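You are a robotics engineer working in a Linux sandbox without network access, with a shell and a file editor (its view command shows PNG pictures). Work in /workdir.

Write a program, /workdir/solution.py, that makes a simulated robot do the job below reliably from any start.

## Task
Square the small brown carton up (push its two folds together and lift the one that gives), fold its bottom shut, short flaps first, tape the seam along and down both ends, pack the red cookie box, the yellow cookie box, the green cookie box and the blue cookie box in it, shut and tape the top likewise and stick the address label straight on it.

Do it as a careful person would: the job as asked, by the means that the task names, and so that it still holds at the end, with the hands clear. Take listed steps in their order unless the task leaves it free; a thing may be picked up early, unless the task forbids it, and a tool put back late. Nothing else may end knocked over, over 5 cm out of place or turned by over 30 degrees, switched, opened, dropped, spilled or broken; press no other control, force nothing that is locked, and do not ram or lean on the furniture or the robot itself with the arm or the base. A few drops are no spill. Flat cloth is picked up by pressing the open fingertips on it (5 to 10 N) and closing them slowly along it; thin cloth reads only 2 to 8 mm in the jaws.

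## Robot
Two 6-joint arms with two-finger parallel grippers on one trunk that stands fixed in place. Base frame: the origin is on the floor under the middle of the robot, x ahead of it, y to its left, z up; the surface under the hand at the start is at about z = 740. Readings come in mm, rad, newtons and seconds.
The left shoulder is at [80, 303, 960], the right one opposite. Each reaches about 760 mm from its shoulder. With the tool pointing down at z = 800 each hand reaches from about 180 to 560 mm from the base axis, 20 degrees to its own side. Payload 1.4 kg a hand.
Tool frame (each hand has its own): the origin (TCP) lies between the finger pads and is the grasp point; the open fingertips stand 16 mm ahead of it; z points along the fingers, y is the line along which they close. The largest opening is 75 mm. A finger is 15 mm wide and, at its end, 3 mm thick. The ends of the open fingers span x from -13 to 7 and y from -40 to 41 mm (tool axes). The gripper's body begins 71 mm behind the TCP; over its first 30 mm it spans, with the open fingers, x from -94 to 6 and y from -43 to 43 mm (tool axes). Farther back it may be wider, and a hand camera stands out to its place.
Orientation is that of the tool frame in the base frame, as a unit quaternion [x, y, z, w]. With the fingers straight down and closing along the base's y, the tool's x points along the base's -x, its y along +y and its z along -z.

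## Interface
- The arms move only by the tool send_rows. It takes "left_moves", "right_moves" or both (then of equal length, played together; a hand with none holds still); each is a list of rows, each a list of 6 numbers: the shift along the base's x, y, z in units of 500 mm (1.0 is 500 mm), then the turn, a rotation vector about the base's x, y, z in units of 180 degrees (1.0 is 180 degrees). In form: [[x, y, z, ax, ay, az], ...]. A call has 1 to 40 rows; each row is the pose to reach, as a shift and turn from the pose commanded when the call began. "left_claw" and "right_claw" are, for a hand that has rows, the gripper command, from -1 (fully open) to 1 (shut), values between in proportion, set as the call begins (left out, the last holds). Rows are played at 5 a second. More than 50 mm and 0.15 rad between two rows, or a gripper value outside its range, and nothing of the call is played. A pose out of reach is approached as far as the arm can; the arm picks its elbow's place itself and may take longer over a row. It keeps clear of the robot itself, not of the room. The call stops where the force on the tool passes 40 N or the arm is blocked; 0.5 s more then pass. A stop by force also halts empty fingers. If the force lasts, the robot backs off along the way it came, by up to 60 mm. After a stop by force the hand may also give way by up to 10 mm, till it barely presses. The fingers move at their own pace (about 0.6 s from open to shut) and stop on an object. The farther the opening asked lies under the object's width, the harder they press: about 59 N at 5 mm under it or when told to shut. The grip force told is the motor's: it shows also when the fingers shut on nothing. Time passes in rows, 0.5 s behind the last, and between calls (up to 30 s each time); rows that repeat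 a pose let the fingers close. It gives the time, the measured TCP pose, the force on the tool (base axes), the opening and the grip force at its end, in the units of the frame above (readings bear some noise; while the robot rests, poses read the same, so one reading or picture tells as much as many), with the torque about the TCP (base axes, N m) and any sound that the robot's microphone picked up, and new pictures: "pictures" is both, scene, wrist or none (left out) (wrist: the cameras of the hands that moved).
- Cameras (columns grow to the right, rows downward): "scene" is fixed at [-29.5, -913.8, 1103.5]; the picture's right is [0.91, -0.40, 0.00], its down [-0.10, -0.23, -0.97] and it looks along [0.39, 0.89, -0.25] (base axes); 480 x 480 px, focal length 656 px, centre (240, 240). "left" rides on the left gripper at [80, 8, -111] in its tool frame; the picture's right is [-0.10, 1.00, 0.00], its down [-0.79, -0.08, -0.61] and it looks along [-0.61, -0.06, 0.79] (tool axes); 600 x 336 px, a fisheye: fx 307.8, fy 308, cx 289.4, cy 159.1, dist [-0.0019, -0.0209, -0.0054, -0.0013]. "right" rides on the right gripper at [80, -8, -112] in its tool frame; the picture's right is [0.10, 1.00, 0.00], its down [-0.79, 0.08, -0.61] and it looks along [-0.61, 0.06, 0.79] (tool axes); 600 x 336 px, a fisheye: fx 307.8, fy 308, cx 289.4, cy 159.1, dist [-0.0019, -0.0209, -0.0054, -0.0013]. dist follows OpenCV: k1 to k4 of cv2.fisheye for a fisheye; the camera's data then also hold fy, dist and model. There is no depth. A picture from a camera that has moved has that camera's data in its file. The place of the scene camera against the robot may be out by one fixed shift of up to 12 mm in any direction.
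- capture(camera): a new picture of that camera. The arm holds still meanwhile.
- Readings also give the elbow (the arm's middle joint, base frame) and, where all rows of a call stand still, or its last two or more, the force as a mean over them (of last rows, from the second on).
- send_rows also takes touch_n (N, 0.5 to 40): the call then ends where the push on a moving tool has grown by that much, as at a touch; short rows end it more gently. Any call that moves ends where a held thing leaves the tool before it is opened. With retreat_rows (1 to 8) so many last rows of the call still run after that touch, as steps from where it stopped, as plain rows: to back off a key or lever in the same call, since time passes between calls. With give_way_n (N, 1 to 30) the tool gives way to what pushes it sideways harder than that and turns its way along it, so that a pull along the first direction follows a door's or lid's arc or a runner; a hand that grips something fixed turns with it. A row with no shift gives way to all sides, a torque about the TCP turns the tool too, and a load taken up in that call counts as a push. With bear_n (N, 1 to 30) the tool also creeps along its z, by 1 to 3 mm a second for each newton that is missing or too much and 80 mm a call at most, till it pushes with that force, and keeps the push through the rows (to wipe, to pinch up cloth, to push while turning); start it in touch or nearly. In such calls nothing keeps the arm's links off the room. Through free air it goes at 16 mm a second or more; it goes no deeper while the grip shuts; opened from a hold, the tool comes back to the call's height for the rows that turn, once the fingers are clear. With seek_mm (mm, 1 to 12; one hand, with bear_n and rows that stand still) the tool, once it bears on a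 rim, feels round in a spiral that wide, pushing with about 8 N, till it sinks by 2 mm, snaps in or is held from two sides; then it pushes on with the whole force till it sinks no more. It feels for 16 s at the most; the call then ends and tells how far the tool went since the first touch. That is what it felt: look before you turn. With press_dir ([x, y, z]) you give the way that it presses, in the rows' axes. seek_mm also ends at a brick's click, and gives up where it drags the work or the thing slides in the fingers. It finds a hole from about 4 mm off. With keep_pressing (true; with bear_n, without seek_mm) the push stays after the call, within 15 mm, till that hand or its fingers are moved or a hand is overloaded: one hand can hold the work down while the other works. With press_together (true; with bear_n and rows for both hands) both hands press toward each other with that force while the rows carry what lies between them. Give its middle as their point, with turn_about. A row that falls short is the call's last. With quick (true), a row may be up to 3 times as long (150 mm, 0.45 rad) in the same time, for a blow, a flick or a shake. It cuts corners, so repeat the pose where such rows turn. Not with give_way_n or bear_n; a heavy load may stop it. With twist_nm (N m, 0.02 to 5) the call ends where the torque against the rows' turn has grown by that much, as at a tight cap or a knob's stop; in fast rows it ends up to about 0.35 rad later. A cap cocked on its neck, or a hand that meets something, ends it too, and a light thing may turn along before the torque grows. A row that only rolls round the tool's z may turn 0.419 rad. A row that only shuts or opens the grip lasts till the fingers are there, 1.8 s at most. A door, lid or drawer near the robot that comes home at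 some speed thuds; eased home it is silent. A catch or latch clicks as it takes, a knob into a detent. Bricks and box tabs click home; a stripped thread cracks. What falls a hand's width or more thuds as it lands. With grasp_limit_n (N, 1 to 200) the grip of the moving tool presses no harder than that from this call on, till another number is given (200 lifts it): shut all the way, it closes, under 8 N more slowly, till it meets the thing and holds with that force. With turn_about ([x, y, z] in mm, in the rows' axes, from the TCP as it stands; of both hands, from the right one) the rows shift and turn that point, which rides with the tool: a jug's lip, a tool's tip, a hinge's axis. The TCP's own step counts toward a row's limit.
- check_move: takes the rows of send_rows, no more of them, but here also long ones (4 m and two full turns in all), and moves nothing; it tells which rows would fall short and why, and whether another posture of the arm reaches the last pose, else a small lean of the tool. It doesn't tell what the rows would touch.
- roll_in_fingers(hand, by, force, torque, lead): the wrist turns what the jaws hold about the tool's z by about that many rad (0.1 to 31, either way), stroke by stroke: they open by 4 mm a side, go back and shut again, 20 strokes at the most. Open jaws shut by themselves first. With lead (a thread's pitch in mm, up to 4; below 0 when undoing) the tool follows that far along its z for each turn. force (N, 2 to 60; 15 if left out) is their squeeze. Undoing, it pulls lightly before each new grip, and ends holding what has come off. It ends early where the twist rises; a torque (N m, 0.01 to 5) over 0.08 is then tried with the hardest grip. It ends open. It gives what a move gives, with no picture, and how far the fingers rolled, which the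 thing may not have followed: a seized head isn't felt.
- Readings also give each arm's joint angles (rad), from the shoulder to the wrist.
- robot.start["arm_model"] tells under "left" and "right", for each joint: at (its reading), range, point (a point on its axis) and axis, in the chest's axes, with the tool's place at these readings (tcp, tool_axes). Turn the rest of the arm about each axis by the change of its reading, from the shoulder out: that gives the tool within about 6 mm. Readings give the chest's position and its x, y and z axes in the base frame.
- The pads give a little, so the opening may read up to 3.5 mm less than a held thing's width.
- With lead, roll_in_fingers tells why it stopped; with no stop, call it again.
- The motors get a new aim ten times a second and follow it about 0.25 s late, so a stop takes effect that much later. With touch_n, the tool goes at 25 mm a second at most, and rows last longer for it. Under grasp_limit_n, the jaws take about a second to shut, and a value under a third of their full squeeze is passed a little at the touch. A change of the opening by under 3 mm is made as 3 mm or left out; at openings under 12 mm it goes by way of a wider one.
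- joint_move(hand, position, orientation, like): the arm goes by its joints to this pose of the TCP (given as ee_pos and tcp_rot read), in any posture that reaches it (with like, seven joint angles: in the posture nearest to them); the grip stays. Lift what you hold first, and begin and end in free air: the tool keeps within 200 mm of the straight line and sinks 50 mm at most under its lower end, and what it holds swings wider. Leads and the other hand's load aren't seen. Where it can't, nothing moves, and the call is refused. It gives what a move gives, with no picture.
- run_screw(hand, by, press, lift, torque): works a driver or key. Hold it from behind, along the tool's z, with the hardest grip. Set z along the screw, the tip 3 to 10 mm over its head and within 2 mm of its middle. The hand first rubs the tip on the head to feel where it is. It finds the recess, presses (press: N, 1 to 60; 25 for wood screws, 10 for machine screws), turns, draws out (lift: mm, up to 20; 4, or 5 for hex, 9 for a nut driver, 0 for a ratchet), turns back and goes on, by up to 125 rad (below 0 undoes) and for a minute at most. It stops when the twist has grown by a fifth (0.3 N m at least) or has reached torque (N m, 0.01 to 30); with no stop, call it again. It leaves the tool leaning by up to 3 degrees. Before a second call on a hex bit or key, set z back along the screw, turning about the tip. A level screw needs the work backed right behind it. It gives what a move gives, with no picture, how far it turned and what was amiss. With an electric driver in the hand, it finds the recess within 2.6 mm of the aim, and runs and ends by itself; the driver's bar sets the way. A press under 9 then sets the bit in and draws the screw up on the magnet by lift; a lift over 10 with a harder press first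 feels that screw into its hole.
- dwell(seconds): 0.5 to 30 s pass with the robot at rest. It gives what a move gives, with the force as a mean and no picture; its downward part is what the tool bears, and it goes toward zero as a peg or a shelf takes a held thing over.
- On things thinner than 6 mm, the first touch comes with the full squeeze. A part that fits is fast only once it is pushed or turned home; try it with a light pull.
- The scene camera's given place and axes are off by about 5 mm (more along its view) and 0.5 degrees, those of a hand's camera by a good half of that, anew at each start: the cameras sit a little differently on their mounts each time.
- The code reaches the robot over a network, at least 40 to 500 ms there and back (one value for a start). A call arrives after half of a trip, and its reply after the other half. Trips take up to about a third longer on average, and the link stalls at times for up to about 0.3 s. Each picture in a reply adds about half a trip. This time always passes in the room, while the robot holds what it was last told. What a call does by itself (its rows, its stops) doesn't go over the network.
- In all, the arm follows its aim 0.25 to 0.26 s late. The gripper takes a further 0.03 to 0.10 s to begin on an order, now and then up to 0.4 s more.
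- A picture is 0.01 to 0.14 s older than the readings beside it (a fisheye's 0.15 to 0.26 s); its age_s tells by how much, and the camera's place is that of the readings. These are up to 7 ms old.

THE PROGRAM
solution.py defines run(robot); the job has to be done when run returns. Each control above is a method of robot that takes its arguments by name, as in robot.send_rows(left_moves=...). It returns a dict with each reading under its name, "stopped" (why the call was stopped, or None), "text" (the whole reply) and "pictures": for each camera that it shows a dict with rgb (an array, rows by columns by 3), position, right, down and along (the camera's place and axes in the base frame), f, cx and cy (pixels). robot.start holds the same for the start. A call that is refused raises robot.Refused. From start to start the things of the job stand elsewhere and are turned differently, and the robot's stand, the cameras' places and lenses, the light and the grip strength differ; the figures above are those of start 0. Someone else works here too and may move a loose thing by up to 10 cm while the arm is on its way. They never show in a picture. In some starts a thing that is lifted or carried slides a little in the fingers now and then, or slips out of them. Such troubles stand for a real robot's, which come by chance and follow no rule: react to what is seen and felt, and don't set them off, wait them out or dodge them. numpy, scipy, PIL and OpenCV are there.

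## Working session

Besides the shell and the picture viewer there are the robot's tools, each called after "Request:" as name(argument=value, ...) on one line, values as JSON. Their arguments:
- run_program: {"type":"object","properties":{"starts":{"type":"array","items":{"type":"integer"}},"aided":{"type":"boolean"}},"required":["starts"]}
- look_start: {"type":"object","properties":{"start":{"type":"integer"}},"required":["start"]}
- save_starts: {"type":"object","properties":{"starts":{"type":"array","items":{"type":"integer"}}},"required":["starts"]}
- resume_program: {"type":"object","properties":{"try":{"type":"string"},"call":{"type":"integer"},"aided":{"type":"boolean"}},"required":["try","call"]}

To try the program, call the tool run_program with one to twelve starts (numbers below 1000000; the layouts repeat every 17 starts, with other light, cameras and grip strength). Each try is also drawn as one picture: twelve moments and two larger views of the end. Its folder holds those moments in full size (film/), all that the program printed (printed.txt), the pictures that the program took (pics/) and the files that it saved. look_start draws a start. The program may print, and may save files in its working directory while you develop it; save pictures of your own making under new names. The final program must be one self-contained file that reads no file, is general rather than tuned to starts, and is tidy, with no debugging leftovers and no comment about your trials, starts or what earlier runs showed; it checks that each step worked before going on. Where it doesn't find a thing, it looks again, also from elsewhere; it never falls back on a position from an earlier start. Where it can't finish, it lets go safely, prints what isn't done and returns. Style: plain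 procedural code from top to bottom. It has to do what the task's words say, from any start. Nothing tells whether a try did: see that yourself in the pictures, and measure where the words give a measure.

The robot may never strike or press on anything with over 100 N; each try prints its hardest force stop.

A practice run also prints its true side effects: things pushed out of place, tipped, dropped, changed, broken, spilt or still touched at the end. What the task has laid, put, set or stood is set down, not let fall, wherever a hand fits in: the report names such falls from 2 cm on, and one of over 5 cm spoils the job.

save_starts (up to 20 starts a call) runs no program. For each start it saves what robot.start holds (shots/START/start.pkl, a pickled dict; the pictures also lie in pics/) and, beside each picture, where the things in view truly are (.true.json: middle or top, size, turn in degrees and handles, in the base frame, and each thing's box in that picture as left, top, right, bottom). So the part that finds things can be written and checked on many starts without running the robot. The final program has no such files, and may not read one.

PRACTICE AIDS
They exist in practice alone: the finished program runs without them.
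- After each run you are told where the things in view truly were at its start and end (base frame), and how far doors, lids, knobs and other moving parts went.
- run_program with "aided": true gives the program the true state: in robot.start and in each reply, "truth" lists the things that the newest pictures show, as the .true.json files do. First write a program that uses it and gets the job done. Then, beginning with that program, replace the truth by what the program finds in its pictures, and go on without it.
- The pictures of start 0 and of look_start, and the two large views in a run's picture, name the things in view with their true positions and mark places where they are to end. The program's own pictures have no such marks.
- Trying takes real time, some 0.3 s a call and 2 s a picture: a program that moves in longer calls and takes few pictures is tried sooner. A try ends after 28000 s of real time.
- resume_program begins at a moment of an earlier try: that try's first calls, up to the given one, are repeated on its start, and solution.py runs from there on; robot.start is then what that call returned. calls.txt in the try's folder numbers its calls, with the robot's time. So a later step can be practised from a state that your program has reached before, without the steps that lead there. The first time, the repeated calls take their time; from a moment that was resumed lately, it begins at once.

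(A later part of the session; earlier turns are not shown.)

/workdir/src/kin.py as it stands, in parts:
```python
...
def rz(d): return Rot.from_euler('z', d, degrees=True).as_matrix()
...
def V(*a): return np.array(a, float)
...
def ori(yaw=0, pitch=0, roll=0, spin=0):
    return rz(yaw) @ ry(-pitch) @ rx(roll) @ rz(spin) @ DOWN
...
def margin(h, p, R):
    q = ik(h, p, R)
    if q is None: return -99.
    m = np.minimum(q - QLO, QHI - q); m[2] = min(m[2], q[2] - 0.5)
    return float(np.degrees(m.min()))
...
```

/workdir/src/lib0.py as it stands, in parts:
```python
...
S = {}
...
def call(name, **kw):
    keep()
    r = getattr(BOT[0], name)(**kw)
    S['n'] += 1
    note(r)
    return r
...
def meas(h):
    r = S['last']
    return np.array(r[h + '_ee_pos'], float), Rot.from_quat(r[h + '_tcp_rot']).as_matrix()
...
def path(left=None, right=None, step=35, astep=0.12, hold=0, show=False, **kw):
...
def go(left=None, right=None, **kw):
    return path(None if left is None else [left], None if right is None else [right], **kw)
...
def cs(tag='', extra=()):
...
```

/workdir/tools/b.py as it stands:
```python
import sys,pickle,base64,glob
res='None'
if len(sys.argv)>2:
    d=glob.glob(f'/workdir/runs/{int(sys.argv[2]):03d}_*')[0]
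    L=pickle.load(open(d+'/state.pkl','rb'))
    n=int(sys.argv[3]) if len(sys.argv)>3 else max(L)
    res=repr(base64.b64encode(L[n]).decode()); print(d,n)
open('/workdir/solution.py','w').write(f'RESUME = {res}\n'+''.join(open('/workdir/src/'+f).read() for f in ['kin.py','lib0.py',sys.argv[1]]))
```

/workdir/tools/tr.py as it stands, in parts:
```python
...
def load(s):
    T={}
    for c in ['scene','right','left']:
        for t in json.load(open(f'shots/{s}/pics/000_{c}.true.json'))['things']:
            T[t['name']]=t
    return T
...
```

View /workdir/start0/pics/000_scene.png

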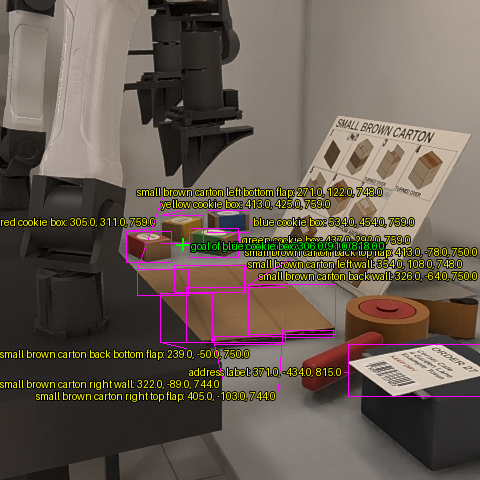

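```bash
cd /workdir && cat tools/tr.py && cat src/p1.py && python3 - <<'E'
import sys; sys.path.insert(0,'tools')
import json,glob
for f in sorted(glob.glob('shots/0/pics/*.true.json'))[:3]:
    d=json.load(open(f)); print(f)
    L=d if isinstance(d,list) else d.get('things',d)
    for t in L: print('  ',json.dumps(t)[:330])
E
cat runs/009_start0/calls.txt | head -30; ls runs/009_start0 runs/009_start0/*
```

```text
import json,sys
def load(s):
    T={}
    for c in ['scene','right','left']:
        for t in json.load(open(f'shots/{s}/pics/000_{c}.true.json'))['things']:
            T[t['name']]=t
    return T
if __name__=='__main__':
    import pickle
    names=set()
    for s in range(17):
        T=load(s)
        names|=set(T)
        st=pickle.load(open(f'shots/{s}/start.pkl','rb'))
        o=f'{s:2d} '
        for n in ['small brown carton','red cookie box','yellow cookie box','green cookie box','blue cookie box','address label','red tape gun']:
            t=T.get(n)
            o+= (f"{t['centre'][0]:.0f},{t['centre'][1]:.0f},{t['centre'][2]:.0f} y{t['yaw']:.0f}|" if t else ' none|')
        print(o, st['pictures']['scene']['position'].round(), round(st['pictures']['scene']['f']))
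    print(names)
CAM = {'left': (V(80, 8, -111), V(-0.61, -0.06, 0.79)), 'right': (V(80, -8, -112), V(-0.61, 0.06, 0.79))}
def main():
    G=V(418,-269,769); Rg=rz(10)
    rng=np.random.default_rng(1); out=[]; h='right'
    for tg,dd,dist in [((135,0,0),(0,0,-1),230),((135,0,0),(0,-1,-1),190),((135,0,0),(0,1,-1),190),((135,0,0),(0.2,-1,-0.5),190),((135,0,0),(0.2,1,-0.5),190),((30,0,0),(0,0,-1),300),((-50,0,0),(0,0,-1),260),((-50,0,0),(0.2,-1,-1),240)]:
        tg=G+Rg@V(*tg); dd=Rg@unit(dd); best=None
        for k in range(4000):
            R=ori(rng.uniform(-130,130),rng.uniform(-40,50),rng.uniform(-50,50))
            d=R@unit(V(-0.36,rng.uniform(-0.5,0.5),0.9)); cam=tg-d*dist; p=cam-R@CAM[h][0]
            if d@dd<0.9 or margin(h,p,R)<5 or p[2]<835 or cam[2]<860 or (p[1]<-330 and p[2]<860) or (p[1]>-190 and p[0]>520): continue
            if best is None or d@dd>best[0]: best=(d@dd,p,R)
        if best is None: print('none'); continue
        _,p,R=best
        q0=ik(h,*S['cmd'][h]);q1=ik(h,p,R)
        W=[chain(h,q0+(q1-q0)*t)[:2] for t in np.linspace(0,1,6)[1:]]
        W=[(w[0]+Z*(max(0,880-w[0][2]) if i<4 else 0),w[1]) for i,w in enumerate(W)]
        r=path(right=W,hold=3,step=45,astep=0.145,pictures='wrist')
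        out.append((h,r['pictures'][h],S['last']))
    pickle.dump((out,S['T']),open('gun.pkl','wb'))
shots/0/pics/000_left.true.json
   {"name": "small brown carton", "centre": [350.0, 84.0, 741.0], "size": [200.0, 100.0, 3.0], "yaw": -99.0, "tilt": 0, "foot_top_z": [740.0, 743.0], "box": [61, 11, 180, 101]}
   {"name": "red cookie box", "centre": [305.0, 311.0, 759.0], "size": [84.0, 54.0, 38.0], "yaw": -77.0, "tilt": 0, "foot_top_z": [740.0, 778.0], "box": [205, -34, 297, 38]}
   {"name": "small brown carton inside", "top": [306.0, 91.0, 818.0], "size": [188.0, 138.0], "yaw": -99.0}
   {"name": "yellow cookie box", "centre": [413.0, 425.0, 759.0], "size": [84.0, 54.0, 38.0], "yaw": -144.0, "tilt": 0, "foot_top_z": [740.0, 778.0], "box": [317, 36, 393, 118]}
   {"name": "green cookie box", "centre": [437.0, 292.0, 759.0], "size": [84.0, 54.0, 38.0], "yaw": -54.0, "tilt": 0, "foot_top_z": [740.0, 778.0], "box": [215, 61, 291, 138]}
   {"name": "blue cookie box", "centre": [534.0, 454.0, 759.0], "size": [84.0, 54.0, 38.0], "yaw": 179.0, "tilt": 0, "foot_top_z": [740.0, 778.0], "box": [349, 119, 392, 179]}
   {"name": "address label", "centre": [371.0, -434.0, 815.0], "size": [76.0, 114.0, 0.0], "yaw": -90.0, "tilt": 0, "foot_top_z": [814.0, 816.0], "box": [-39, 136, -29, 158]}
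   {"name": "small brown carton back bottom flap", "centre": [239.0, -50.0, 750.0], "handles": [[205.0, -77.0, 750.0]], "moves": "turns", "axis": [-0.16, -0.99, 0.0], "pivot": [277.0, -56.0, 750.0], "now": 0.0, "shut_open": [90.0, 0.0], "box": [-19, -34, 90, 68]}
   {"name": "small brown carton back wall", "centre": [326.0, -64.0, 750.0], "moves": "turns", "axis": [-0.99, 0.16, 0.0], "pivot": [310.0, -163.0, 748.0], "now": 178.0, "shut_open": [90.0, 0.0], "box": [-10, 16, 98, 111]}
   {"name": "small brown carton right wall", "centre": [322.0, -89.0, 744.0], "moves": "turns", "axis": [-0.99, 0.16, 0.0], "pivot": [334.0, -15.0, 743.0], "now": 2.0, "shut_open": [90.0, 0.0]}
   {"name": "small brown carton front bottom flap", "centre": [263.0, 98.0, 741.0], "handles": [[239.0, 134.0, 741.0]], "moves": "turns", "axis": [0.16, 0.99, 0.0], "pivot": [301.0, 92.0, 741.0], "now": 0.0, "shut_open": [90.0, 0.0], "box": [33, -48, 175, 52]}
   {"name": "small brown carton left bottom flap", "centre": [271.0, 122.0, 748.0], "handles": [[237.0, 103.0, 748.0]], "moves": "turns", "axis": [-0.16, -0.99, 0.03], "pivot": [308.0, 116.0, 748.0], "now": 0.0, "shut_open": [90.0, 0.0], "box": [51, -42, 174, 48]}
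   {"name": "small brown carton left wall", "centre": [354.0, 108.0, 748.0], "moves": "turns", "axis": [-0.99, 0.16, 0.0], "pivot": [342.0, 34.0, 749.0], "now": 2.0, "shut_open": [90.0, 0.0], "box": [63, 15, 178, 99]}
   {"name": "small brown carton back top flap", "centre": [413.0, -78.0, 750.0], "handles": [[442.0, -83.0, 750.0]], "moves": "turns", "axis": [0.16, 0.99, 0.0], "pivot": [375.0, -72.0, 750.0], "now": 0.0, "shut_open": [90.0, 0.0], "box": [10, 83, 99, 139]}
   {"name": "small brown carton right top flap", "centre": [405.0, -103.0, 744.0], "handles": [[435.0, -107.0, 744.0]], "moves": "turns", "axis": [-0.16, -0.99, 0.03], "pivot": [368.0, -97.0, 744.0], "now": -0.0, "shut_open": [90.0, 0.0]}
   {"name": "small brown carton front top flap", "centre": [437.0, 70.0, 741.0], "handles": [[466.0, 65.0, 741.0]], "moves": "turns", "axis": [-0.16, -0.99, 0.0], "pivot": [399.0, 76.0, 741.0], "now": 0.0, "shut_open": [90.0, 0.0], "box": [82, 84, 179, 136]}
shots/0/pics/000_right.true.json
   {"name": "small brown carton", "centre": [350.0, 84.0, 741.0], "size": [200.0, 100.0, 3.0], "yaw": -99.0, "tilt": 0, "foot_top_z": [740.0, 743.0]}
   {"name": "red cookie box", "centre": [305.0, 311.0, 759.0], "size": [84.0, 54.0, 38.0], "yaw": -77.0, "tilt": 0, "foot_top_z": [740.0, 778.0], "box": [472, 64, 542, 125]}
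   {"name": "small brown carton inside", "top": [306.0, 91.0, 818.0], "size": [188.0, 138.0], "yaw": -99.0}
   {"name": "yellow cookie box", "centre": [413.0, 425.0, 759.0], "size": [84.0, 54.0, 38.0], "yaw": -144.0, "tilt": 0, "foot_top_z": [740.0, 778.0], "box": [504, 127, 538, 185]}
   {"name": "green cookie box", "centre": [437.0, 292.0, 759.0], "size": [84.0, 54.0, 38.0], "yaw": -54.0, "tilt": 0, "foot_top_z": [740.0, 778.0], "box": [434, 134, 490, 193]}
   {"name": "blue cookie box", "centre": [534.0, 454.0, 759.0], "size": [84.0, 54.0, 38.0], "yaw": 179.0, "tilt": 0, "foot_top_z": [740.0, 778.0], "box": [475, 180, 522, 225]}
   {"name": "address label", "centre": [371.0, -434.0, 815.0], "size": [76.0, 114.0, 0.0], "yaw": -90.0, "tilt": 0, "foot_top_z": [814.0, 816.0], "box": [-39, 81, 18, 162]}
   {"name": "small brown carton back bottom flap", "centre": [239.0, -50.0, 750.0], "handles": [[205.0, -77.0, 750.0]], "moves": "turns", "axis": [-0.16, -0.99, 0.0], "pivot": [277.0, -56.0, 750.0], "now": 0.0, "shut_open": [90.0, 0.0], "box": [138, -65, 355, 58]}
   {"name": "small brown carton back wall", "centre": [326.0, -64.0, 750.0], "moves": "turns", "axis": [-0.99, 0.16, 0.0], "pivot": [310.0, -163.0, 748.0], "now": 178.0, "shut_open": [90.0, 0.0], "box": [135, 2, 332, 127]}
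   {"name": "small brown carton right wall", "centre": [322.0, -89.0, 744.0], "moves": "turns", "axis": [-0.99, 0.16, 0.0], "pivot": [334.0, -15.0, 743.0], "now": 2.0, "shut_open": [90.0, 0.0]}
   {"name": "small brown carton front bottom flap", "centre": [263.0, 98.0, 741.0], "handles": [[239.0, 134.0, 741.0]], "moves": "turns", "axis": [0.16, 0.99, 0.0], "pivot": [301.0, 92.0, 741.0], "now": 0.0, "shut_open": [90.0, 0.0], "box": [307, -29, 464, 60]}
   {"name": "small brown carton left bottom flap", "centre": [271.0, 122.0, 748.0], "handles": [[237.0, 103.0, 748.0]], "moves": "turns", "axis": [-0.16, -0.99, 0.03], "pivot": [308.0, 116.0, 748.0], "now": 0.0, "shut_open": [90.0, 0.0], "box": [328, -12, 466, 89]}
   {"name": "small brown carton left wall", "centre": [354.0, 108.0, 748.0], "moves": "turns", "axis": [-0.99, 0.16, 0.0], "pivot": [342.0, 34.0, 749.0], "now": 2.0, "shut_open": [90.0, 0.0], "box": [303, 52, 438, 141]}
   {"name": "small brown carton back top flap", "centre": [413.0, -78.0, 750.0], "handles": [[442.0, -83.0, 750.0]], "moves": "turns", "axis": [0.16, 0.99, 0.0], "pivot": [375.0, -72.0, 750.0], "now": 0.0, "shut_open": [90.0, 0.0], "box": [142, 89, 300, 166]}
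   {"name": "small brown carton right top flap", "centre": [405.0, -103.0, 744.0], "handles": [[435.0, -107.0, 744.0]], "moves": "turns", "axis": [-0.16, -0.99, 0.03], "pivot": [368.0, -97.0, 744.0], "now": -0.0, "shut_open": [90.0, 0.0]}
   {"name": "small brown carton front top flap", "centre": [437.0, 70.0, 741.0], "handles": [[466.0, 65.0, 741.0]], "moves": "turns", "axis": [-0.16, -0.99, 0.0], "pivot": [399.0, 76.0, 741.0], "now": 0.0, "shut_open": [90.0, 0.0], "box": [285, 121, 305, 163]}
shots/0/pics/000_scene.true.json
   {"name": "small brown carton", "centre": [350.0, 84.0, 741.0], "size": [200.0, 100.0, 3.0], "yaw": -99.0, "tilt": 0, "foot_top_z": [740.0, 743.0]}
   {"name": "red cookie box", "centre": [305.0, 311.0, 759.0], "size": [84.0, 54.0, 38.0], "yaw": -77.0, "tilt": 0, "foot_top_z": [740.0, 778.0], "box": [126, 231, 171, 262]}
   {"name": "small brown carton inside", "top": [306.0, 91.0, 818.0], "size": [188.0, 138.0], "yaw": -99.0}
   {"name": "yellow cookie box", "centre": [413.0, 425.0, 759.0], "size": [84.0, 54.0, 38.0], "yaw": -144.0, "tilt": 0, "foot_top_z": [740.0, 778.0], "box": [161, 215, 203, 243]}
   {"name": "green cookie box", "centre": [437.0, 292.0, 759.0], "size": [84.0, 54.0, 38.0], "yaw": -54.0, "tilt": 0, "foot_top_z": [740.0, 778.0], "box": [189, 228, 238, 257]}
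   {"name": "blue cookie box", "centre": [534.0, 454.0, 759.0], "size": [84.0, 54.0, 38.0], "yaw": 179.0, "tilt": 0, "foot_top_z": [740.0, 778.0], "box": [207, 210, 249, 232]}
   {"name": "address label", "centre": [371.0, -434.0, 815.0], "size": [76.0, 114.0, 0.0], "yaw": -90.0, "tilt": 0, "foot_top_z": [814.0, 816.0], "box": [348, 344, 480, 396]}
   {"name": "small brown carton back bottom flap", "centre": [239.0, -50.0, 750.0], "handles": [[205.0, -77.0, 750.0]], "moves": "turns", "axis": [-0.16, -0.99, 0.0], "pivot": [277.0, -56.0, 750.0], "now": 0.0, "shut_open": [90.0, 0.0], "box": [160, 293, 212, 342]}
   {"name": "small brown carton back wall", "centre": [326.0, -64.0, 750.0], "moves": "turns", "axis": [-0.99, 0.16, 0.0], "pivot": [310.0, -163.0, 748.0], "now": 178.0, "shut_open": [90.0, 0.0], "box": [186, 287, 285, 342]}
   {"name": "small brown carton right wall", "centre": [322.0, -89.0, 744.0], "moves": "turns", "axis": [-0.99, 0.16, 0.0], "pivot": [334.0, -15.0, 743.0], "now": 2.0, "shut_open": [90.0, 0.0], "box": [214, 336, 282, 344]}
   {"name": "small brown carton front bottom flap", "centre": [263.0, 98.0, 741.0], "handles": [[239.0, 134.0, 741.0]], "moves": "turns", "axis": [0.16, 0.99, 0.0], "pivot": [301.0, 92.0, 741.0], "now": 0.0, "shut_open": [90.0, 0.0]}
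   {"name": "small brown carton left bottom flap", "centre": [271.0, 122.0, 748.0], "handles": [[237.0, 103.0, 748.0]], "moves": "turns", "axis": [-0.16, -0.99, 0.03], "pivot": [308.0, 116.0, 748.0], "now": 0.0, "shut_open": [90.0, 0.0], "box": [137, 269, 188, 295]}
   {"name": "small brown carton left wall", "centre": [354.0, 108.0, 748.0], "moves": "turns", "axis": [-0.99, 0.16, 0.0], "pivot": [342.0, 34.0, 749.0], "now": 2.0, "shut_open": [90.0, 0.0], "box": [174, 265, 244, 292]}
   {"name": "small brown carton back top flap", "centre": [413.0, -78.0, 750.0], "handles": [[442.0, -83.0, 750.0]], "moves": "turns", "axis": [0.16, 0.99, 0.0], "pivot": [375.0, -72.0, 750.0], "now": 0.0, "shut_open": [90.0, 0.0], "box": [248, 284, 335, 334]}
   {"name": "small brown carton right top flap", "centre": [405.0, -103.0, 744.0], "handles": [[435.0, -107.0, 744.0]], "moves": "turns", "axis": [-0.16, -0.99, 0.03], "pivot": [368.0, -97.0, 744.0], "now": -0.0, "shut_open": [90.0, 0.0], "box": [282, 330, 333, 337]}
   {"name": "small brown carton front top flap", "centre": [437.0, 70.0, 741.0], "handles": [[466.0, 65.0, 741.0]], "moves": "turns", "axis": [-0.16, -0.99, 0.0], "pivot": [399.0, 76.0, 741.0], "now": 0.0, "shut_open": [90.0, 0.0]}
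1 2.2 s send_rows
2 3.5 s send_rows
3 5.2 s send_rows
4 6.8 s send_rows
5 8.2 s send_rows
6 9.5 s send_rows
7 10.9 s send_rows
8 12.3 s send_rows
9 13.8 s send_rows
10 15.4 s send_rows
11 17.0 s send_rows
12 18.7 s send_rows
13 20.0 s send_rows
14 21.4 s send_rows
15 22.8 s send_rows
16 24.9 s send_rows
17 26.5 s send_rows
runs/009_start0/calls.txt
runs/009_start0/film.png
runs/009_start0/printed.txt
runs/009_start0/solution.py
runs/009_start0/state.pkl

runs/009_start0:
calls.txt
film
film.png
pics
printed.txt
solution.py
state.pkl

runs/009_start0/film:
00_0s.png
01_0s.png
02_5s.png
03_5s.png
04_11s.png
05_11s.png
06_17s.png
07_17s.png
08_23s.png
09_23s.png
10_27s.png
11_27s.png

runs/009_start0/pics:
014_left.json
014_left.png
014_right.json
014_right.png
014_scene.json
014_scene.png
```

```bash
cd /workdir && ls -t view | head -20; cat tools/gunview.py; cat tools/cal1.py; cat tools/cal2.py; cat tools/mont.py
```

```text
b.png
a.png
from cal1 import *
out,_=pickle.load(open('/workdir/runs/012_start1/gun.pkl','rb'))
def grav(h,q):
    p,R,P,A=chain(h,q)
    ms=[(1,0.5*(P[1]+P[2]),1.3),(2,0.5*(P[2]+P[3]),0.9),(3,P[4],0.45),(4,P[5],0.4),(5,p-80*R[:,2]-30*R[:,0],0.6)]
    return np.array([sum(A[j]@np.cross(c-P[j],V(0,0,-9.81*m)) for k,c,m in ms if k>=j) for j in range(6)])/1000
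x=np.r_[0.36,-1.82,0.57,-1.81,0.63,-1.66,-3.63,1.01,8.02,-0.05,0.13,-0.04,0,0.12,0.16,0.57,0.57,1.12]
G=V(418,-269,740);Rg=rz(10)
views=[]
for h,c,r in out:
    pt=V(*r[h+'_ee_pos']);Rt=Rot.from_quat(r[h+'_tcp_rot']).as_matrix(); pc,Rc=campose(c); q=np.delete(r[h+'_joint angles'],2)
    p,R,_,_=chain(h,q+np.radians(x[:6]+x[12:18]*grav(h,q)))
    views.append((c,p+R@(Rt.T@(pc-pt)+x[6:9]),R@rm(np.radians(x[9:12]))@Rt.T@Rc))
def ortho(v,z,x0,x1,y0,y1,k):
    X,Y=np.meshgrid(np.arange(x0,x1,1/k),np.arange(y1,y0,-1/k))
    P=np.c_[X.ravel(),Y.ravel(),np.full(X.size,z)]@Rg.T+G
    u=proj(v[0],P,v[1],v[2]).reshape(*X.shape,2).astype(np.float32)-.5
    im=cv2.remap(v[0]['rgb'],u[...,0],u[...,1],cv2.INTER_CUBIC); im=(255*(im/255.)**0.7).astype(np.uint8)
    for gx in range(x0,x1,20):
        cv2.putText(im,str(gx),(int((gx-x0)*k),10),0,0.35,(0,255,0))
        for gy in range(y0,y1,20):
            cv2.circle(im,(int((gx-x0)*k),int((y1-gy)*k)),1,(0,255,0),-1)
            if gx==x0: cv2.putText(im,str(gy),(2,int((y1-gy)*k)),0,0.35,(0,255,0))
    return im
if __name__=='__main__':
    ims=[]
    for v in views[:6]:
        u=proj(v[0],(G+Rg@V(130,0,29))[None],v[1],v[2])[0]
        M=np.array([[4,0,280-4*u[0]],[0,4,250-4*u[1]]])
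        im=cv2.warpAffine(v[0]['rgb'],M,(560,500),flags=cv2.INTER_CUBIC); ims.append((255*(im/255.)**0.6).astype(np.uint8))
        print(Rg.T@(v[1]-G))
    cv2.imwrite('/workdir/view/a.png',np.vstack([np.hstack(ims[:3]),np.hstack(ims[3:6])])[...,::-1])
    cv2.imwrite('/workdir/view/b.png',np.vstack([np.hstack([ortho(views[5],56,-20,180,-80,80,3),ortho(views[0],56,-20,180,-80,80,3)]),np.hstack([ortho(views[6],43,-180,20,-100,60,3),ortho(views[5],2,-20,180,-80,80,3)])])[...,::-1])
    print([Rg.T@(v[1]-G) for v in views[6:]])
import sys,pickle; sys.path.insert(0,'/workdir/src')
from kin import *
from scipy.optimize import least_squares
from scipy.ndimage import map_coordinates, gaussian_filter, gaussian_filter1d
def campose(c): 
    R=np.array([c['right'],c['down'],c['along']]).T; U,_,W=np.linalg.svd(R); return np.array(c['position'],float),U@W
def proj(c,P,p,R):
    X=(P-p)@R
    if 'dist' in c:
        r=np.hypot(X[:,0],X[:,1])+1e-9; th=np.arctan2(r,X[:,2]); k=c['dist']
        d=th*(1+k[0]*th**2+k[1]*th**4+k[2]*th**6+k[3]*th**8)
        return np.c_[c['cx']+c['f']*d*X[:,0]/r,c['cy']+c['fy']*d*X[:,1]/r]
    return np.c_[c['cx']+c['f']*X[:,0]/X[:,2],c['cy']+c['f']*X[:,1]/X[:,2]]
def flat_edges():
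    E=[]
    zt=lambda u: 6+5.2*min(1,(u+100)/150)
    for s in (1,-1):
        E+=[((-95,122*s,zt(-95)),(44,122*s,zt(44)),(0,s)),((56,125*s,11.2),(245,125*s,11.2),(0,s)),((-97,55*s,6),(-97,118*s,6),(-1,0)),((247,55*s,11.2),(247,120*s,11.2),(1,0))]
    E+=[((-100,-45,6),(-100,45,6),(-1,0)),((250,-45,11.2),(250,45,11.2),(1,0))]
    P=[];T=[];N=[]
    for a,b,n in E:
        a=V(*a);b=V(*b)
        for t in np.linspace(0,1,int(np.linalg.norm(b-a)/6)): P.append(a+(b-a)*t);T.append(unit(b-a));N.append(V(*n,0))
    return np.array(P),np.array(T),np.array(N)
def fit(c,P,T,N,tcp):
    im=c['rgb'].astype(float); br=gaussian_filter(im.sum(2),1)
    ch=gaussian_filter((im[...,0]-im[...,2]),0.7)
    p0,R0=campose(c); x=np.zeros(6)
    def pose(x): r=rm(np.radians(x[3:])); return tcp+x[:3]+r@(p0-tcp),r@R0
    for rad in (35,20,10,5,4):
        u=proj(c,P,*pose(x)); t=proj(c,P+T,*pose(x))-u; t/=np.linalg.norm(t,axis=1)[:,None]; n=np.c_[t[:,1],-t[:,0]]
        n*=np.sign(((proj(c,P+N,*pose(x))-u)*n).sum(1))[:,None]
        s=np.arange(-rad-3,rad+3.01,0.5); Q=u[:,None]+n[:,None]*s[None,:,None]
        f=map_coordinates(ch,[Q[...,1]-.5,Q[...,0]-.5],order=1,cval=np.nan); b=map_coordinates(br,[Q[...,1]-.5,Q[...,0]-.5],order=1,cval=0)
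        g=np.nan_to_num(f[:,:-6]-f[:,6:]); g[(b[:,6:]<170)]=0
        k=g.argmax(1); ok=g.max(1)>15
        kk=np.clip(k,2,g.shape[1]-3); w=np.stack([g[np.arange(len(g)),kk+j] for j in range(-2,3)],1); w=np.maximum(w-w.min(1,keepdims=True),1e-6)
        off=s[3:-3][kk]+0.5*(w*np.arange(-2,3)).sum(1)/w.sum(1)
        tgt=u+n*off[:,None]
        r=least_squares(lambda x:np.r_[((proj(c,P[ok],*pose(x))-tgt[ok])*n[ok]).sum(1),x[:3]/(20 if rad<15 else 3)],x,loss='cauchy',f_scale=max(rad/6,0.5)); x=r.x
    cov=np.sqrt(np.diag(np.linalg.inv(r.jac.T@r.jac)))*0.5
    return x,np.median(np.abs(r.fun)),ok.sum(),cov,tgt[ok],proj(c,P,*pose(x))
if __name__=='__main__':
  for d in sys.argv[1:]:
    out,TT=pickle.load(open(d+'/cal.pkl','rb'))
    P,T,N=flat_edges(); Rz=rz(TT['c']['yaw']); P=P@Rz.T+V(*TT['c']['centre'][:2],740);T=T@Rz.T;N=N@Rz.T
    res=[];ims=[]
    for h,c,r in out:
        x,e,n,cov,tg,u=fit(c,P,T,N,V(*r[h+'_ee_pos']))
        Rt=Rot.from_quat(r[h+'_tcp_rot']).as_matrix()
        print(h[0],x[:3],x[3:],'tool',Rt.T@x[3:],'e%.2f n%d sd%.1f'%(e,n,cov[:3].max()),np.degrees(np.delete(r[h+'_joint angles'],2)).round())
        res.append((h,c,r,x,cov,n,e))
        im=c['rgb'].copy()
        for q in u: cv2.circle(im,(int(q[0]),int(q[1])),1,(0,255,0),-1)
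        ims.append(im)
    pickle.dump(res,open(d+'/calfit.pkl','wb'))
    cv2.imwrite('/workdir/view/a.png',np.vstack([np.hstack(ims[i:i+2]) for i in (0,2,14)])[...,::-1])
from cal1 import *
np.set_printoptions(precision=2)
def measure(c,P,T,N,pose,rad):
    im=c['rgb'].astype(float); br=gaussian_filter(im.sum(2),1); ch=gaussian_filter((im[...,0]-im[...,2]),0.7)
    u=proj(c,P,*pose); t=proj(c,P+T,*pose)-u; t/=np.linalg.norm(t,axis=1)[:,None]; n=np.c_[t[:,1],-t[:,0]]
    n*=np.sign(((proj(c,P+N,*pose)-u)*n).sum(1))[:,None]
    s=np.arange(-rad-3,rad+3.01,0.5); Q=u[:,None]+n[:,None]*s[None,:,None]
    f=map_coordinates(ch,[Q[...,1]-.5,Q[...,0]-.5],order=1,cval=np.nan); b=map_coordinates(br,[Q[...,1]-.5,Q[...,0]-.5],order=1,cval=0)
    g=np.nan_to_num(f[:,:-6]-f[:,6:]); g[(b[:,6:]<200)]=0
    k=g.argmax(1); ok=g.max(1)>15
    kk=np.clip(k,2,g.shape[1]-3); w=np.stack([g[np.arange(len(g)),kk+j] for j in range(-2,3)],1); w=np.maximum(w-w.min(1,keepdims=True),1e-6)
    off=s[3:-3][kk]+0.5*(w*np.arange(-2,3)).sum(1)/w.sum(1)
    return ok,(u+n*off[:,None])[ok],n[ok]
def grav(h,q):
    p,R,P,A=chain(h,q)
    ms=[(1,0.5*(P[1]+P[2]),1.3),(2,0.5*(P[2]+P[3]),0.9),(3,P[4],0.45),(4,P[5],0.4),(5,p-80*R[:,2]-30*R[:,0],0.6)]
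    return np.array([sum(A[j]@np.cross(c-P[j],V(0,0,-9.81*m)) for k,c,m in ms if k>=j) for j in range(6)])/1000
for d in sys.argv[1:]:
  out,TT=pickle.load(open(d+'/cal.pkl','rb'))
  P,T,N=flat_edges(); Rz=rz(TT['c']['yaw']); P=P@Rz.T+V(*TT['c']['centre'][:2],740);T=T@Rz.T;N=N@Rz.T
  for h in ('right','left'):
    O=[]
    for hh,c,r in out:
        if hh!=h: continue
        pt=V(*r[h+'_ee_pos']);Rt=Rot.from_quat(r[h+'_tcp_rot']).as_matrix(); pc,Rc=campose(c)
        q=np.delete(r[h+'_joint angles'],2)
        O.append((c,q,Rt.T@(pc-pt),Rt.T@Rc,grav(h,q)))
    mp=np.mean([o[2] for o in O],0); mR=Rot.from_matrix([o[3] for o in O]).mean().as_matrix()
    def pose(o,x):
        p,R,_,_=chain(h,o[1]+np.radians(x[:6]+x[12:18]*o[4]))
        p=p+x[18:21]; R=rm(np.radians(x[21:24]))@R
        return p+R@(mp+x[6:9]),R@rm(np.radians(x[9:12]))@mR
    for name,sd in (('off',np.r_[[3]*6,[2]*3,[.3]*3,[1e-4]*6,[1e-3]*6]),('off+grav',np.r_[[3]*6,[2]*3,[.3]*3,[.3]*3,[1]*3,[1e-3]*6]),('off+grav+base',np.r_[[3]*6,[2]*3,[.3]*3,[.3]*3,[1]*3,[5]*3,[1]*3])):
      x=np.zeros(24)
      for rad in (30,12,5,4):
        M=[measure(o[0],P,T,N,pose(o,x),rad) for o in O]
        def f(x): return np.concatenate([((proj(o[0],P[m[0]],*pose(o,x))-m[1])*m[2]).sum(1) for o,m in zip(O,M)]+[x/sd*1.5])
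        r=least_squares(f,x,loss='soft_l1',f_scale=max(rad/6,0.5),x_scale=sd,max_nfev=15); x=r.x
      print(d[-6:],h,name,'med %.2f'%np.median(np.abs(r.fun)),x[:6],x[6:12],x[12:18] if 'grav' in name else '',x[18:] if 'base' in name else '')
import sys
from PIL import Image
def mont(files,out,cols=2,scale=1.0):
    ims=[Image.open(f).convert('RGB') for f in files]
    ims=[i.resize((int(i.width*scale),int(i.height*scale)),Image.LANCZOS) for i in ims]
    w=max(i.width for i in ims);h=max(i.height for i in ims)
    rows=(len(ims)+cols-1)//cols
    a=Image.new('RGB',(w*cols,h*rows))
    for k,i in enumerate(ims): a.paste(i,(w*(k%cols),h*(k//cols)))
    a.save(out)
if __name__=='__main__':
    mont(sys.argv[4:],sys.argv[1],int(sys.argv[2]),float(sys.argv[3]))
```

View /workdir/view/a.png

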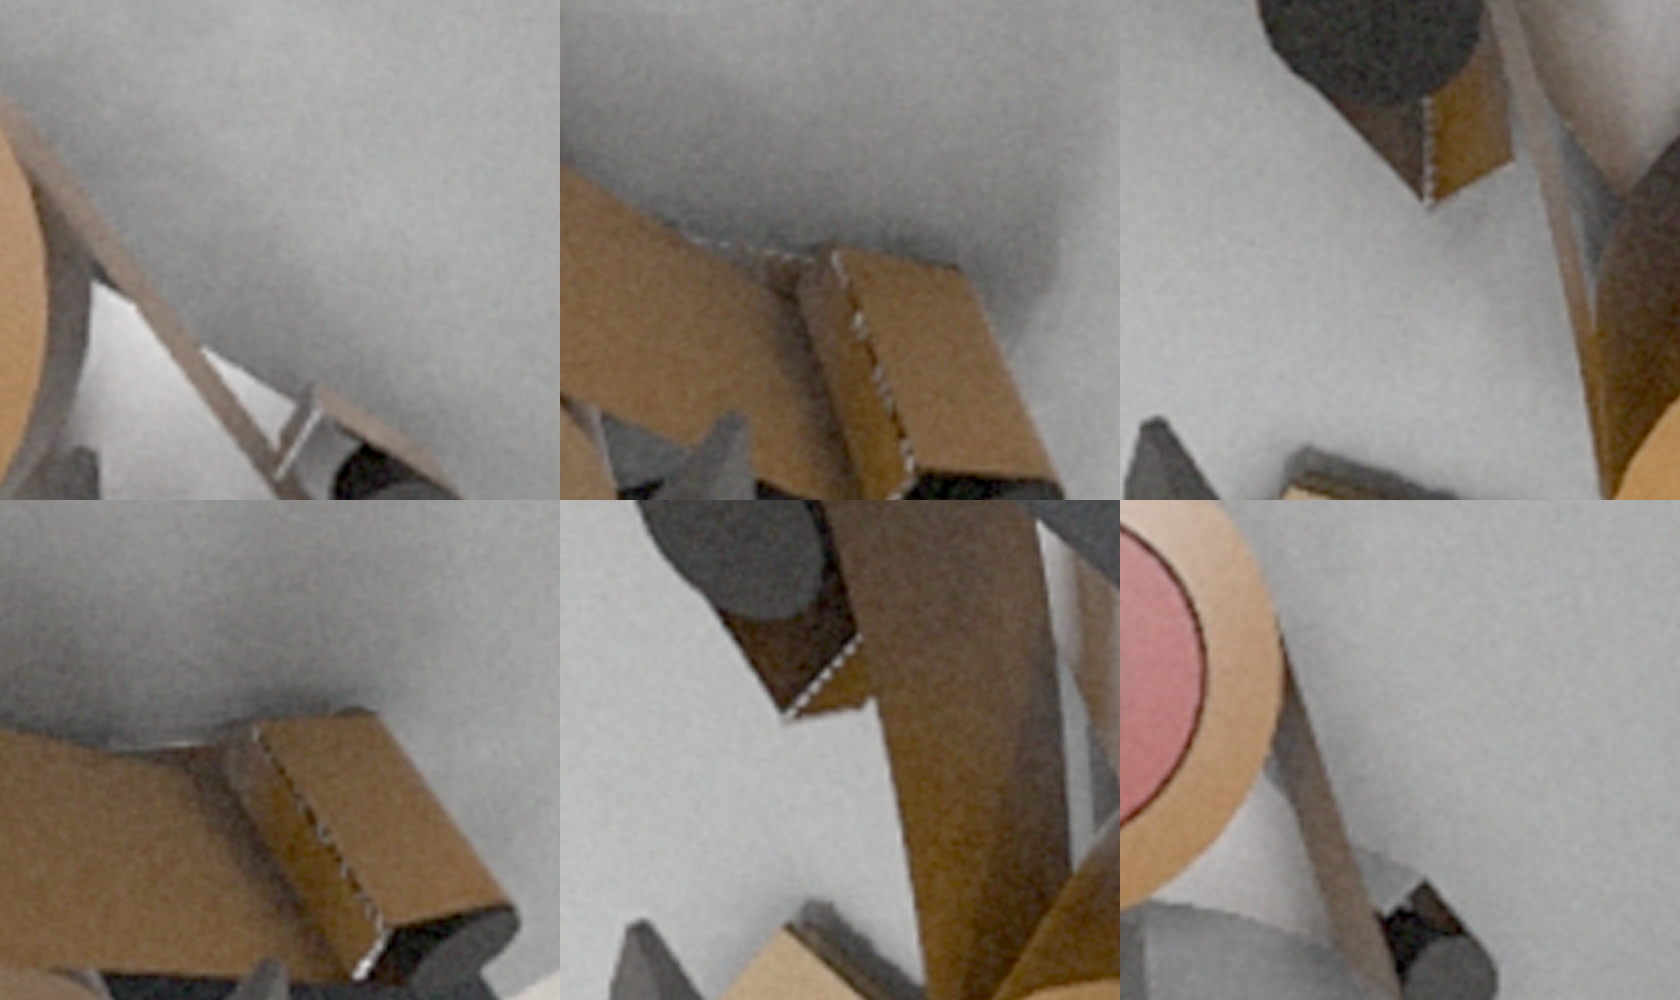

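View /workdir/view/b.png

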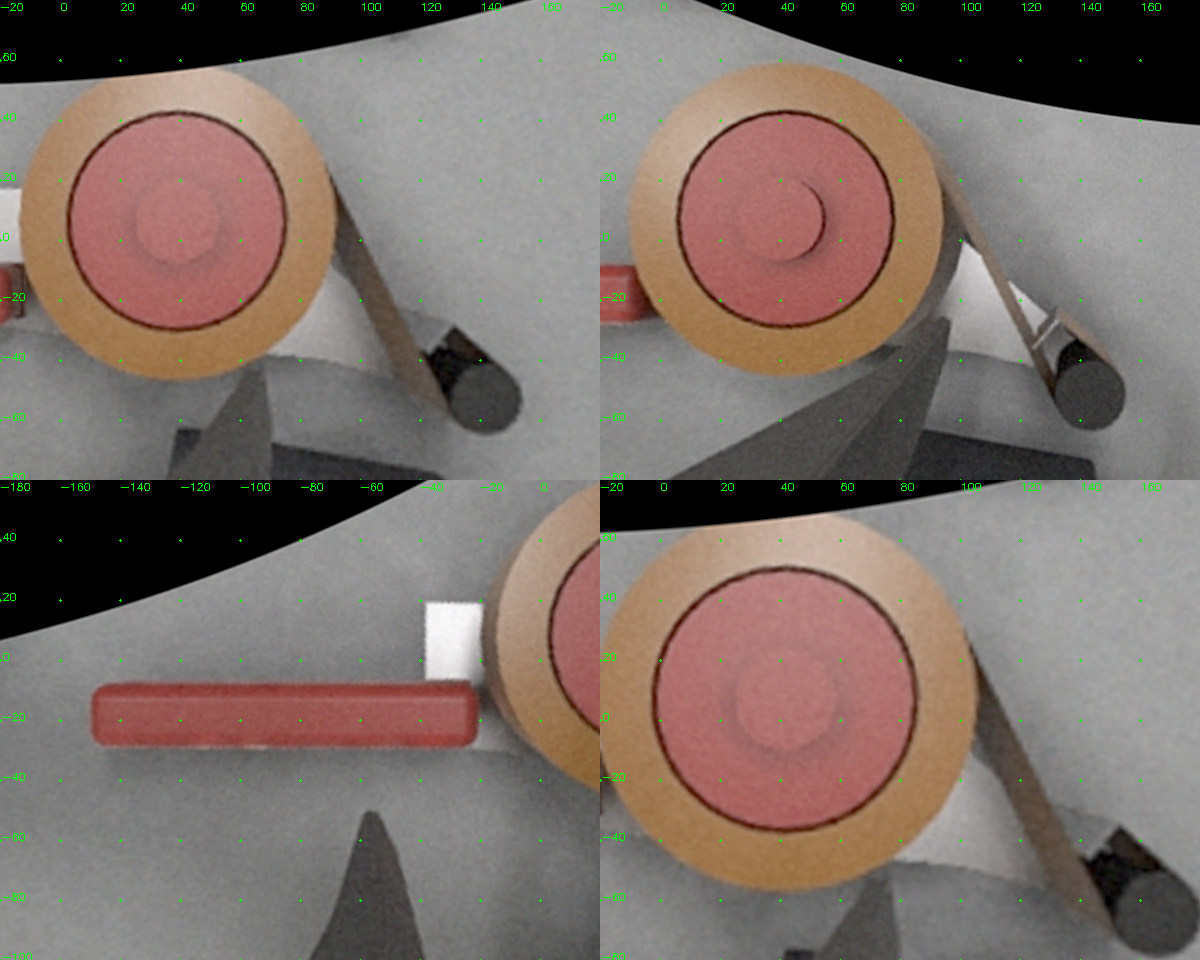

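```bash
cd /workdir && sed -n '/^def main/,$p' runs/009_start0/solution.py | cut -c1-220; cat runs/009_start0/printed.txt | cut -c1-200 | tail -32; sed -n '/^def main/,$p' runs/010_start0/solution.py | cut -c1-220; cat runs/010_start0/printed.txt | cut -c1-200 | tail
```

```text
def main():
    c=V(353,88,741); a=-100
    u=rz(a)@V(1,0,0)
    A=c-100*u; B=c+250*u; H=c+100*u
    A[2]=B[2]=H[2]=740
    RL=ori(a+90,0,-35); RR=ori(a+90,0,0)
    def at(th,F,ro=0,out=0,**k):
        t=np.radians(th); RR=ori(a+90,0,ro)
        Bp=H+(u*np.cos(t)+Z*np.sin(t))*150; d=unit(A-Bp)
        go(left=loaded('left',*tip(A-0*u+Z*-6,RL),F*u),right=loaded('right',*tip(Bp+(5+out)*u-8*Z,RR),F*d),hold=2,step=15,**k); cs('cmd %d'%th)
    for th,F in ((35,5),(45,4),(60,3),(75,3),(90,3)): at(th,F,0 if th<70 else -10,show=th in(60,90),pictures='both' if th==90 else 'none')
    for th in (80,70,60,50): at(th,0,-10,show=th==50)
    for th in (75,90,105,120): at(th,3,-10 if th<100 else -25,show=th==120)
    for th in (110,100,90,80,70): at(th,0,-25 if th>95 else -10,show=th==70)
    go(right=tip(H+u*120+Z*142,RR),step=10,hold=2,pictures='scene'); cs()
    call('dwell',seconds=20); cs()
#11 r at [340.5  -7.  896. ] err [-0.5 -9.6  3.1] [-1.4  0.1  0.4] F [-2.8 -3.7  0.5] op 0.0
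#11 cmd 90 c [353, 88, 745] y-100 t0 th=98.8 
#12 cmd 80 c [350, 88, 744] y-102 t0 th=87.5 
#13 cmd 70 c [350, 88, 742] y-102 t0 th=78.1 
#14 cmd 60 c [350, 88, 742] y-102 t0 th=67 
#15 l at [373.2 196.3 753.6] err [1.2 0.8 6.5] [-0.9  0.2  0.8] F [-0.9  2.2  3.5] op 0.0
#15 r at [ 312.9 -111.6  863.3] err [-5.6 -4.   0.6] [-1.5  1.7  0.1] F [ 0.4 -0.2  0.8] op 0.0
#15 cmd 50 c [351, 89, 742] y-102 t0 th=56 
#16 cmd 75 c [354, 87, 744] y-100 t0 th=84.8 
#17 cmd 90 c [353, 87, 747] y-100 t2 th=98.3 
calls 17
Traceback (most recent call last):
  File "solution.py", line 85, in run
    try: main()
         ~~~~^^
  File "solution.py", line 169, in main
    for th in (75,90,105,120): at(th,3,-10 if th<100 else -25,show=th==120)
                               ~~^^^^^^^^^^^^^^^^^^^^^^^^^^^^^^^^^^^^^^^^^^
  File "solution.py", line 166, in at
    go(left=loaded('left',*tip(A-0*u+Z*-6,RL),F*u),right=loaded('right',*tip(Bp+(5+out)*u-8*Z,RR),F*d),hold=2,step=15,**k); cs('cmd %d'%th)
                                                         ~~~~~~^^^^^^^^^^^^^^^^^^^^^^^^^^^^^^^^^^^^^^^
  File "solution.py", line 64, in loaded
    p0, R0, P, A = chain(h, q)
                   ~~~~~^^^^^^
  File "solution.py", line 27, in chain
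    ang = (g * q[0], q[1], q[2] - np.pi / 2, q[3], -g * (q[4] - np.pi / 2), g * q[5])
               ~^^^
TypeError: 'NoneType' object is not subscriptable
def main():
    c=V(353,88,741); a=-100
    u=rz(a)@V(1,0,0)
    A=c-100*u; B=c+250*u; H=c+100*u
    A[2]=B[2]=H[2]=740
    RL=ori(a+90,0,-35); RR=ori(a+90,0,0)
    def at(th,r,ro=0,**k):
        t=np.radians(th); RR=ori(a+90,15,ro)
        Bp=H+(u*np.cos(t)+Z*np.sin(t))*r
        go(right=tip(Bp+5*u,RR),hold=2,step=15,**k); cs('cmd %d'%th)
    go(right=tip(H+u*60+Z*150,RR),hold=2); cs()
    go(right=tip(H+u*150+Z*150,RR),hold=2,pictures='scene'); cs()
    call('dwell',seconds=20); cs()
    go(right=tip(H+u*170+Z*100,RR),hold=2); cs()
    go(right=tip(H+u*170+Z*60,ori(a+90,15,35)),hold=2); cs()
    at(40,135,35); at(60,135,35,show=True); at(90,130,30,show=True,pictures='both')
    at(105,130,30,show=True)
    at(120,130,30,show=True,pictures='both')
#17 cmd 40 c [351, 82, 742] y-101 t0 th=45.5 
#18 r at [314.3 -94.3 863.7] err [-3.8 -4.  -5.9] [-0.5  0.9 -0. ] F [ 0.8 -0.7 -1. ] op 0.0
#18 cmd 60 c [351, 82, 743] y-101 t1 th=62.7 
#19 r at [328.3 -28.7 881.7] err [-1.5 -6.  -1.7] [-0.5  0.3  0.3] F [-1.  -2.2  0.2] op 0.0
#19 cmd 90 c [352, 81, 751] y-101 t4 th=89.5 
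#20 r at [327.1 -11.4 866.2] err [ -8.6 -21.9 -12.8] [-4.1  2.2 -0.2] F [-2.  -6.   0.3] op 0.0
#20 cmd 105 c [349, 81, 747] y-102 t2 th=100.4 
#21 r at [325.5   9.3 845.5] err [-15.6 -32.1 -20.5] [-6.6  3.9 -0.2] F [-2.9 -5.   0.6] op 0.0
#21 cmd 120 c [336, 57, 751] y-105 t6 th=131.3 Lt=1 
calls 21
```

```bash
cd /workdir && cat > src/p1.py <<'E'
def main():
    cs('now')
    p,R=meas('right'); print(p)
    go(right=(p+V(-5,-40,40),R),step=8,hold=2); cs()
    go(right=(p+V(-20,-110,70),R),step=8,hold=2,pictures='scene'); cs()
    p,R=meas('left')
    go(left=(p+V(0,40,80),R),step=12,hold=2,pictures='scene'); cs()
    call('dwell',seconds=10); cs()
    print({k:v for k,v in S['now'].items() if k in('c','c inside')})
E
python3 tools/b.py p1.py 10 21
```

```text
/workdir/runs/010_start0 21
```

Request:
resume_program(try="010_start0", call=21, aided=true)

```text
start 0: the program ran to its end; ended at 73 s after 4 calls; force stops 0; side effects: none; picture: runs/013_start0/film.png
truly, at the start (base frame, mm): small brown carton middle [350.0, 84.0, 741.0], turned -99.0 degrees; red cookie box middle [305.0, 311.0, 759.0], turned -77.0 degrees; small brown carton inside top [306.0, 91.0, 818.0], turned -99.0 degrees; yellow cookie box middle [413.0, 425.0, 759.0], turned -144.0 degrees; green cookie box middle [437.0, 292.0, 759.0], turned -54.0 degrees; blue cookie box middle [534.0, 454.0, 759.0], turned 179.0 degrees; address label middle [371.0, -434.0, 815.0], turned -90.0 degrees; small brown carton back bottom flap middle [239.0, -50.0, 750.0], turned to 0.0 degrees (shut 90.0, open 0.0); small brown carton back wall middle [326.0, -64.0, 750.0], turned to 178.0 degrees (shut 90.0, open 0.0); small brown carton right wall middle [322.0, -89.0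, 744.0], turned to 2.0 degrees (shut 90.0, open 0.0); small brown carton front bottom flap middle [263.0, 98.0, 741.0], turned to 0.0 degrees (shut 90.0, open 0.0); small brown carton left bottom flap middle [271.0, 122.0, 748.0], turned to 0.0 degrees (shut 90.0, open 0.0); small brown carton left wall middle [354.0, 108.0, 748.0], turned to 2.0 degrees (shut 90.0, open 0.0); small brown carton back top flap middle [413.0, -78.0, 750.0], turned to 0.0 degrees (shut 90.0, open 0.0); small brown carton right top flap middle [405.0, -103.0, 744.0], turned to -0.0 degrees (shut 90.0, open 0.0); small brown carton front top flap middle [437.0, 70.0, 741.0], turned to 0.0 degrees (shut 90.0, open 0.0)
truly, at the end (base frame, mm): small brown carton middle [344.0, 80.0, 741.0], turned -104.0 degrees; red cookie box middle [305.0, 311.0, 759.0], turned -77.0 degrees; yellow cookie box middle [413.0, 425.0, 759.0], turned -144.0 degrees; green cookie box middle [437.0, 292.0, 759.0], turned -54.0 degrees; blue cookie box middle [534.0, 454.0, 759.0], turned 179.0 degrees; address label middle [371.0, -434.0, 815.0], turned -90.0 degrees; small brown carton left wall middle [363.0, 156.0, 815.0], turned to 72.1 degrees (shut 90.0, open 0.0); small brown carton left bottom flap middle [281.0, 176.0, 815.0], turned to 0.0 degrees (shut 90.0, open 0.0); small brown carton left top flap middle [445.0, 135.0, 815.0], turned to 1.0 degrees (shut 90.0, open 0.0); small brown carton right wall middle [314.0, -41.0, 814.0], turned to 72.1 degrees (shut 90.0, open 0.0); small brown carton back wall middle [333.0, 35.0, 888.0], turned to 107.9 degrees (shut 90.0, open 0.0); small brown carton right top flap middle [396.0, -62.0, 814.0], turned to -0.0 degrees (shut 90.0, open 0.0);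 small brown carton right bottom flap middle [232.0, -21.0, 814.0], turned to -0.0 degrees (shut 90.0, open 0.0); small brown carton back top flap middle [418.0, 14.0, 888.0], turned to 0.0 degrees (shut 90.0, open 0.0); small brown carton back bottom flap middle [247.0, 56.0, 888.0], turned to 0.0 degrees (shut 90.0, open 0.0); small brown carton front bottom flap middle [259.0, 101.0, 742.0], turned to 0.4 degrees (shut 90.0, open 0.0)
truly, parts that move: small brown carton back bottom flap turns from 90 (shut) to 0 (open) degrees: 0 at the start, 0 to 0 on the way, 0 at the end; small brown carton back wall turns from 90 (shut) to 0 (open) degrees: 178 at the start, 48.7 to 178 on the way, 107.9 at the end; small brown carton right wall turns from 90 (shut) to 0 (open) degrees: 2 at the start, 2 to 131.3 on the way, 72.1 at the end; small brown carton front bottom flap turns from 90 (shut) to 0 (open) degrees: 0 at the start, 0 to 0.4 on the way, 0.4 at the end; small brown carton left bottom flap turns from 90 (shut) to 0 (open) degrees: 0 at the start, 0 to 0 on the way, 0 at the end; small brown carton left wall turns from 90 (shut) to 0 (open) degrees: 2 at the start, 2 to 131.3 on the way, 72.1 at the end; small brown carton back top flap turns from 90 (shut) to 0 (open) degrees: 0 at the start, 0 to 0 on the way, 0 at the end; small brown carton right top flap turns from 90 (shut) to 0 (open) degrees: -0 at the start, -0 to -0 on the way, -0 at the end
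#21 now c [336, 57, 751] y-105 t6 th=131.3 Lt=1 
[325.5   9.4 845.5]
#22  c [344, 80, 741] y-104 t0 th=94.8 Lt=1 
#23  c [344, 80, 741] y-104 t0 th=72.1 Lt=1 
#24  c [344, 80, 741] y-104 t0 th=72.1 Lt=1 
#25  c [344, 80, 741] y-104 t0 th=72.1 Lt=1 
{'c': {'name': 'small brown carton', 'centre': [344.0, 80.0, 741.0], 'size': [200.0, 100.0, 3.0], 'yaw': -104.0, 'tilt': 0, 'foot_top_z': [740.0, 743.0]}}
calls 25
```

```bash
cd /workdir && cat > tools/iks.py <<'E'
import sys; sys.path.insert(0,'/workdir/src')
from kin import *
ROL=V(142,-52,0)
def gunR(m,e):
    e=np.radians(e); gx=-(m*np.cos(e)+V(0,0,1)*np.sin(e)); gy=-m*np.sin(e)+V(0,0,1)*np.cos(e)
    return np.c_[gx,gy,np.cross(gx,gy)]
def tool(pr,G,gx,p,flip=False):
    Rt=ori(180,-p) if flip else ori(0,p)
    return pr+G@(V(gx,-18,0)-ROL),G@Rt
def poses(c,m,top,e1=90,e2=42,e3=28):
    Z=V(0,0,1);c=V(c[0],c[1],top)
    return [(c-115*m-50*Z,e1),(c-115*m+5*Z,e1),(c-60*m+12*Z,60),(c+12*Z,45),(c+115*m+5*Z,e2),(c+115*m-55*Z,e2),(c+115*m-55*Z,e3)]
if __name__=='__main__':
  for top in (846,921):
   for flip in (False,True):
    for gx,p in ((-45,30),(-45,45),(-60,55),(-75,70)):
      res=[]
      for ps in range(0,360,15):
        m=rz(ps)@V(1,0,0); best=(-99,)
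        for cx in range(260,561,30):
          for cy in range(-210,241,30):
            w=99
            for pr,e in poses((cx,cy),m,top):
                w=min(w,margin('right',*tool(pr,gunR(m,e),gx,p,flip)))
                if w<best[0] or w<-5: break
            else: best=(round(w),cx,cy)
        if best[0]>-5: res.append((ps,)+best)
      print(top,flip,gx,p,res)
E
time python3 tools/iks.py
```

```text
846 False -45 30 [(165, -3, 290, -180), (180, 0, 260, -120)]
846 False -45 45 [(180, -3, 260, -120)]
846 False -60 55 []
846 False -75 70 []
846 True -45 30 [(90, 11, 440, -210), (105, 24, 560, -210), (120, 34, 560, -210), (135, 34, 500, -150), (150, 33, 440, 60), (165, 34, 380, 30), (180, 33, 260, 120), (195, 11, 260, 90)]
846 True -45 45 [(105, 18, 500, -210), (120, 21, 500, -210), (135, 22, 470, -150), (150, 22, 410, 0), (165, 22, 350, 0), (180, 21, 260, 60), (195, 9, 260, -30)]
846 True -60 55 [(120, 15, 440, -210), (135, 18, 410, -150), (150, 19, 350, -60), (165, 18, 290, -30), (180, 10, 260, -60)]
846 True -75 70 []
921 False -45 30 []
921 False -45 45 []
921 False -60 55 []
921 False -75 70 []
921 True -45 30 [(105, 24, 560, -210), (120, 28, 530, -150), (135, 29, 470, -120), (150, 29, 410, -30), (165, 28, 320, 60), (180, 28, 260, 60), (195, -2, 260, -30)]
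921 True -45 45 [(105, 2, 470, -210), (120, 18, 440, -210), (135, 18, 410, -120), (150, 18, 350, 0), (165, 18, 260, 60), (180, 3, 260, -30)]
921 True -60 55 [(165, -4, 260, -30)]
921 True -75 70 []
real	0m15.497s
user	0m15.442s
sys	0m0.120s
```

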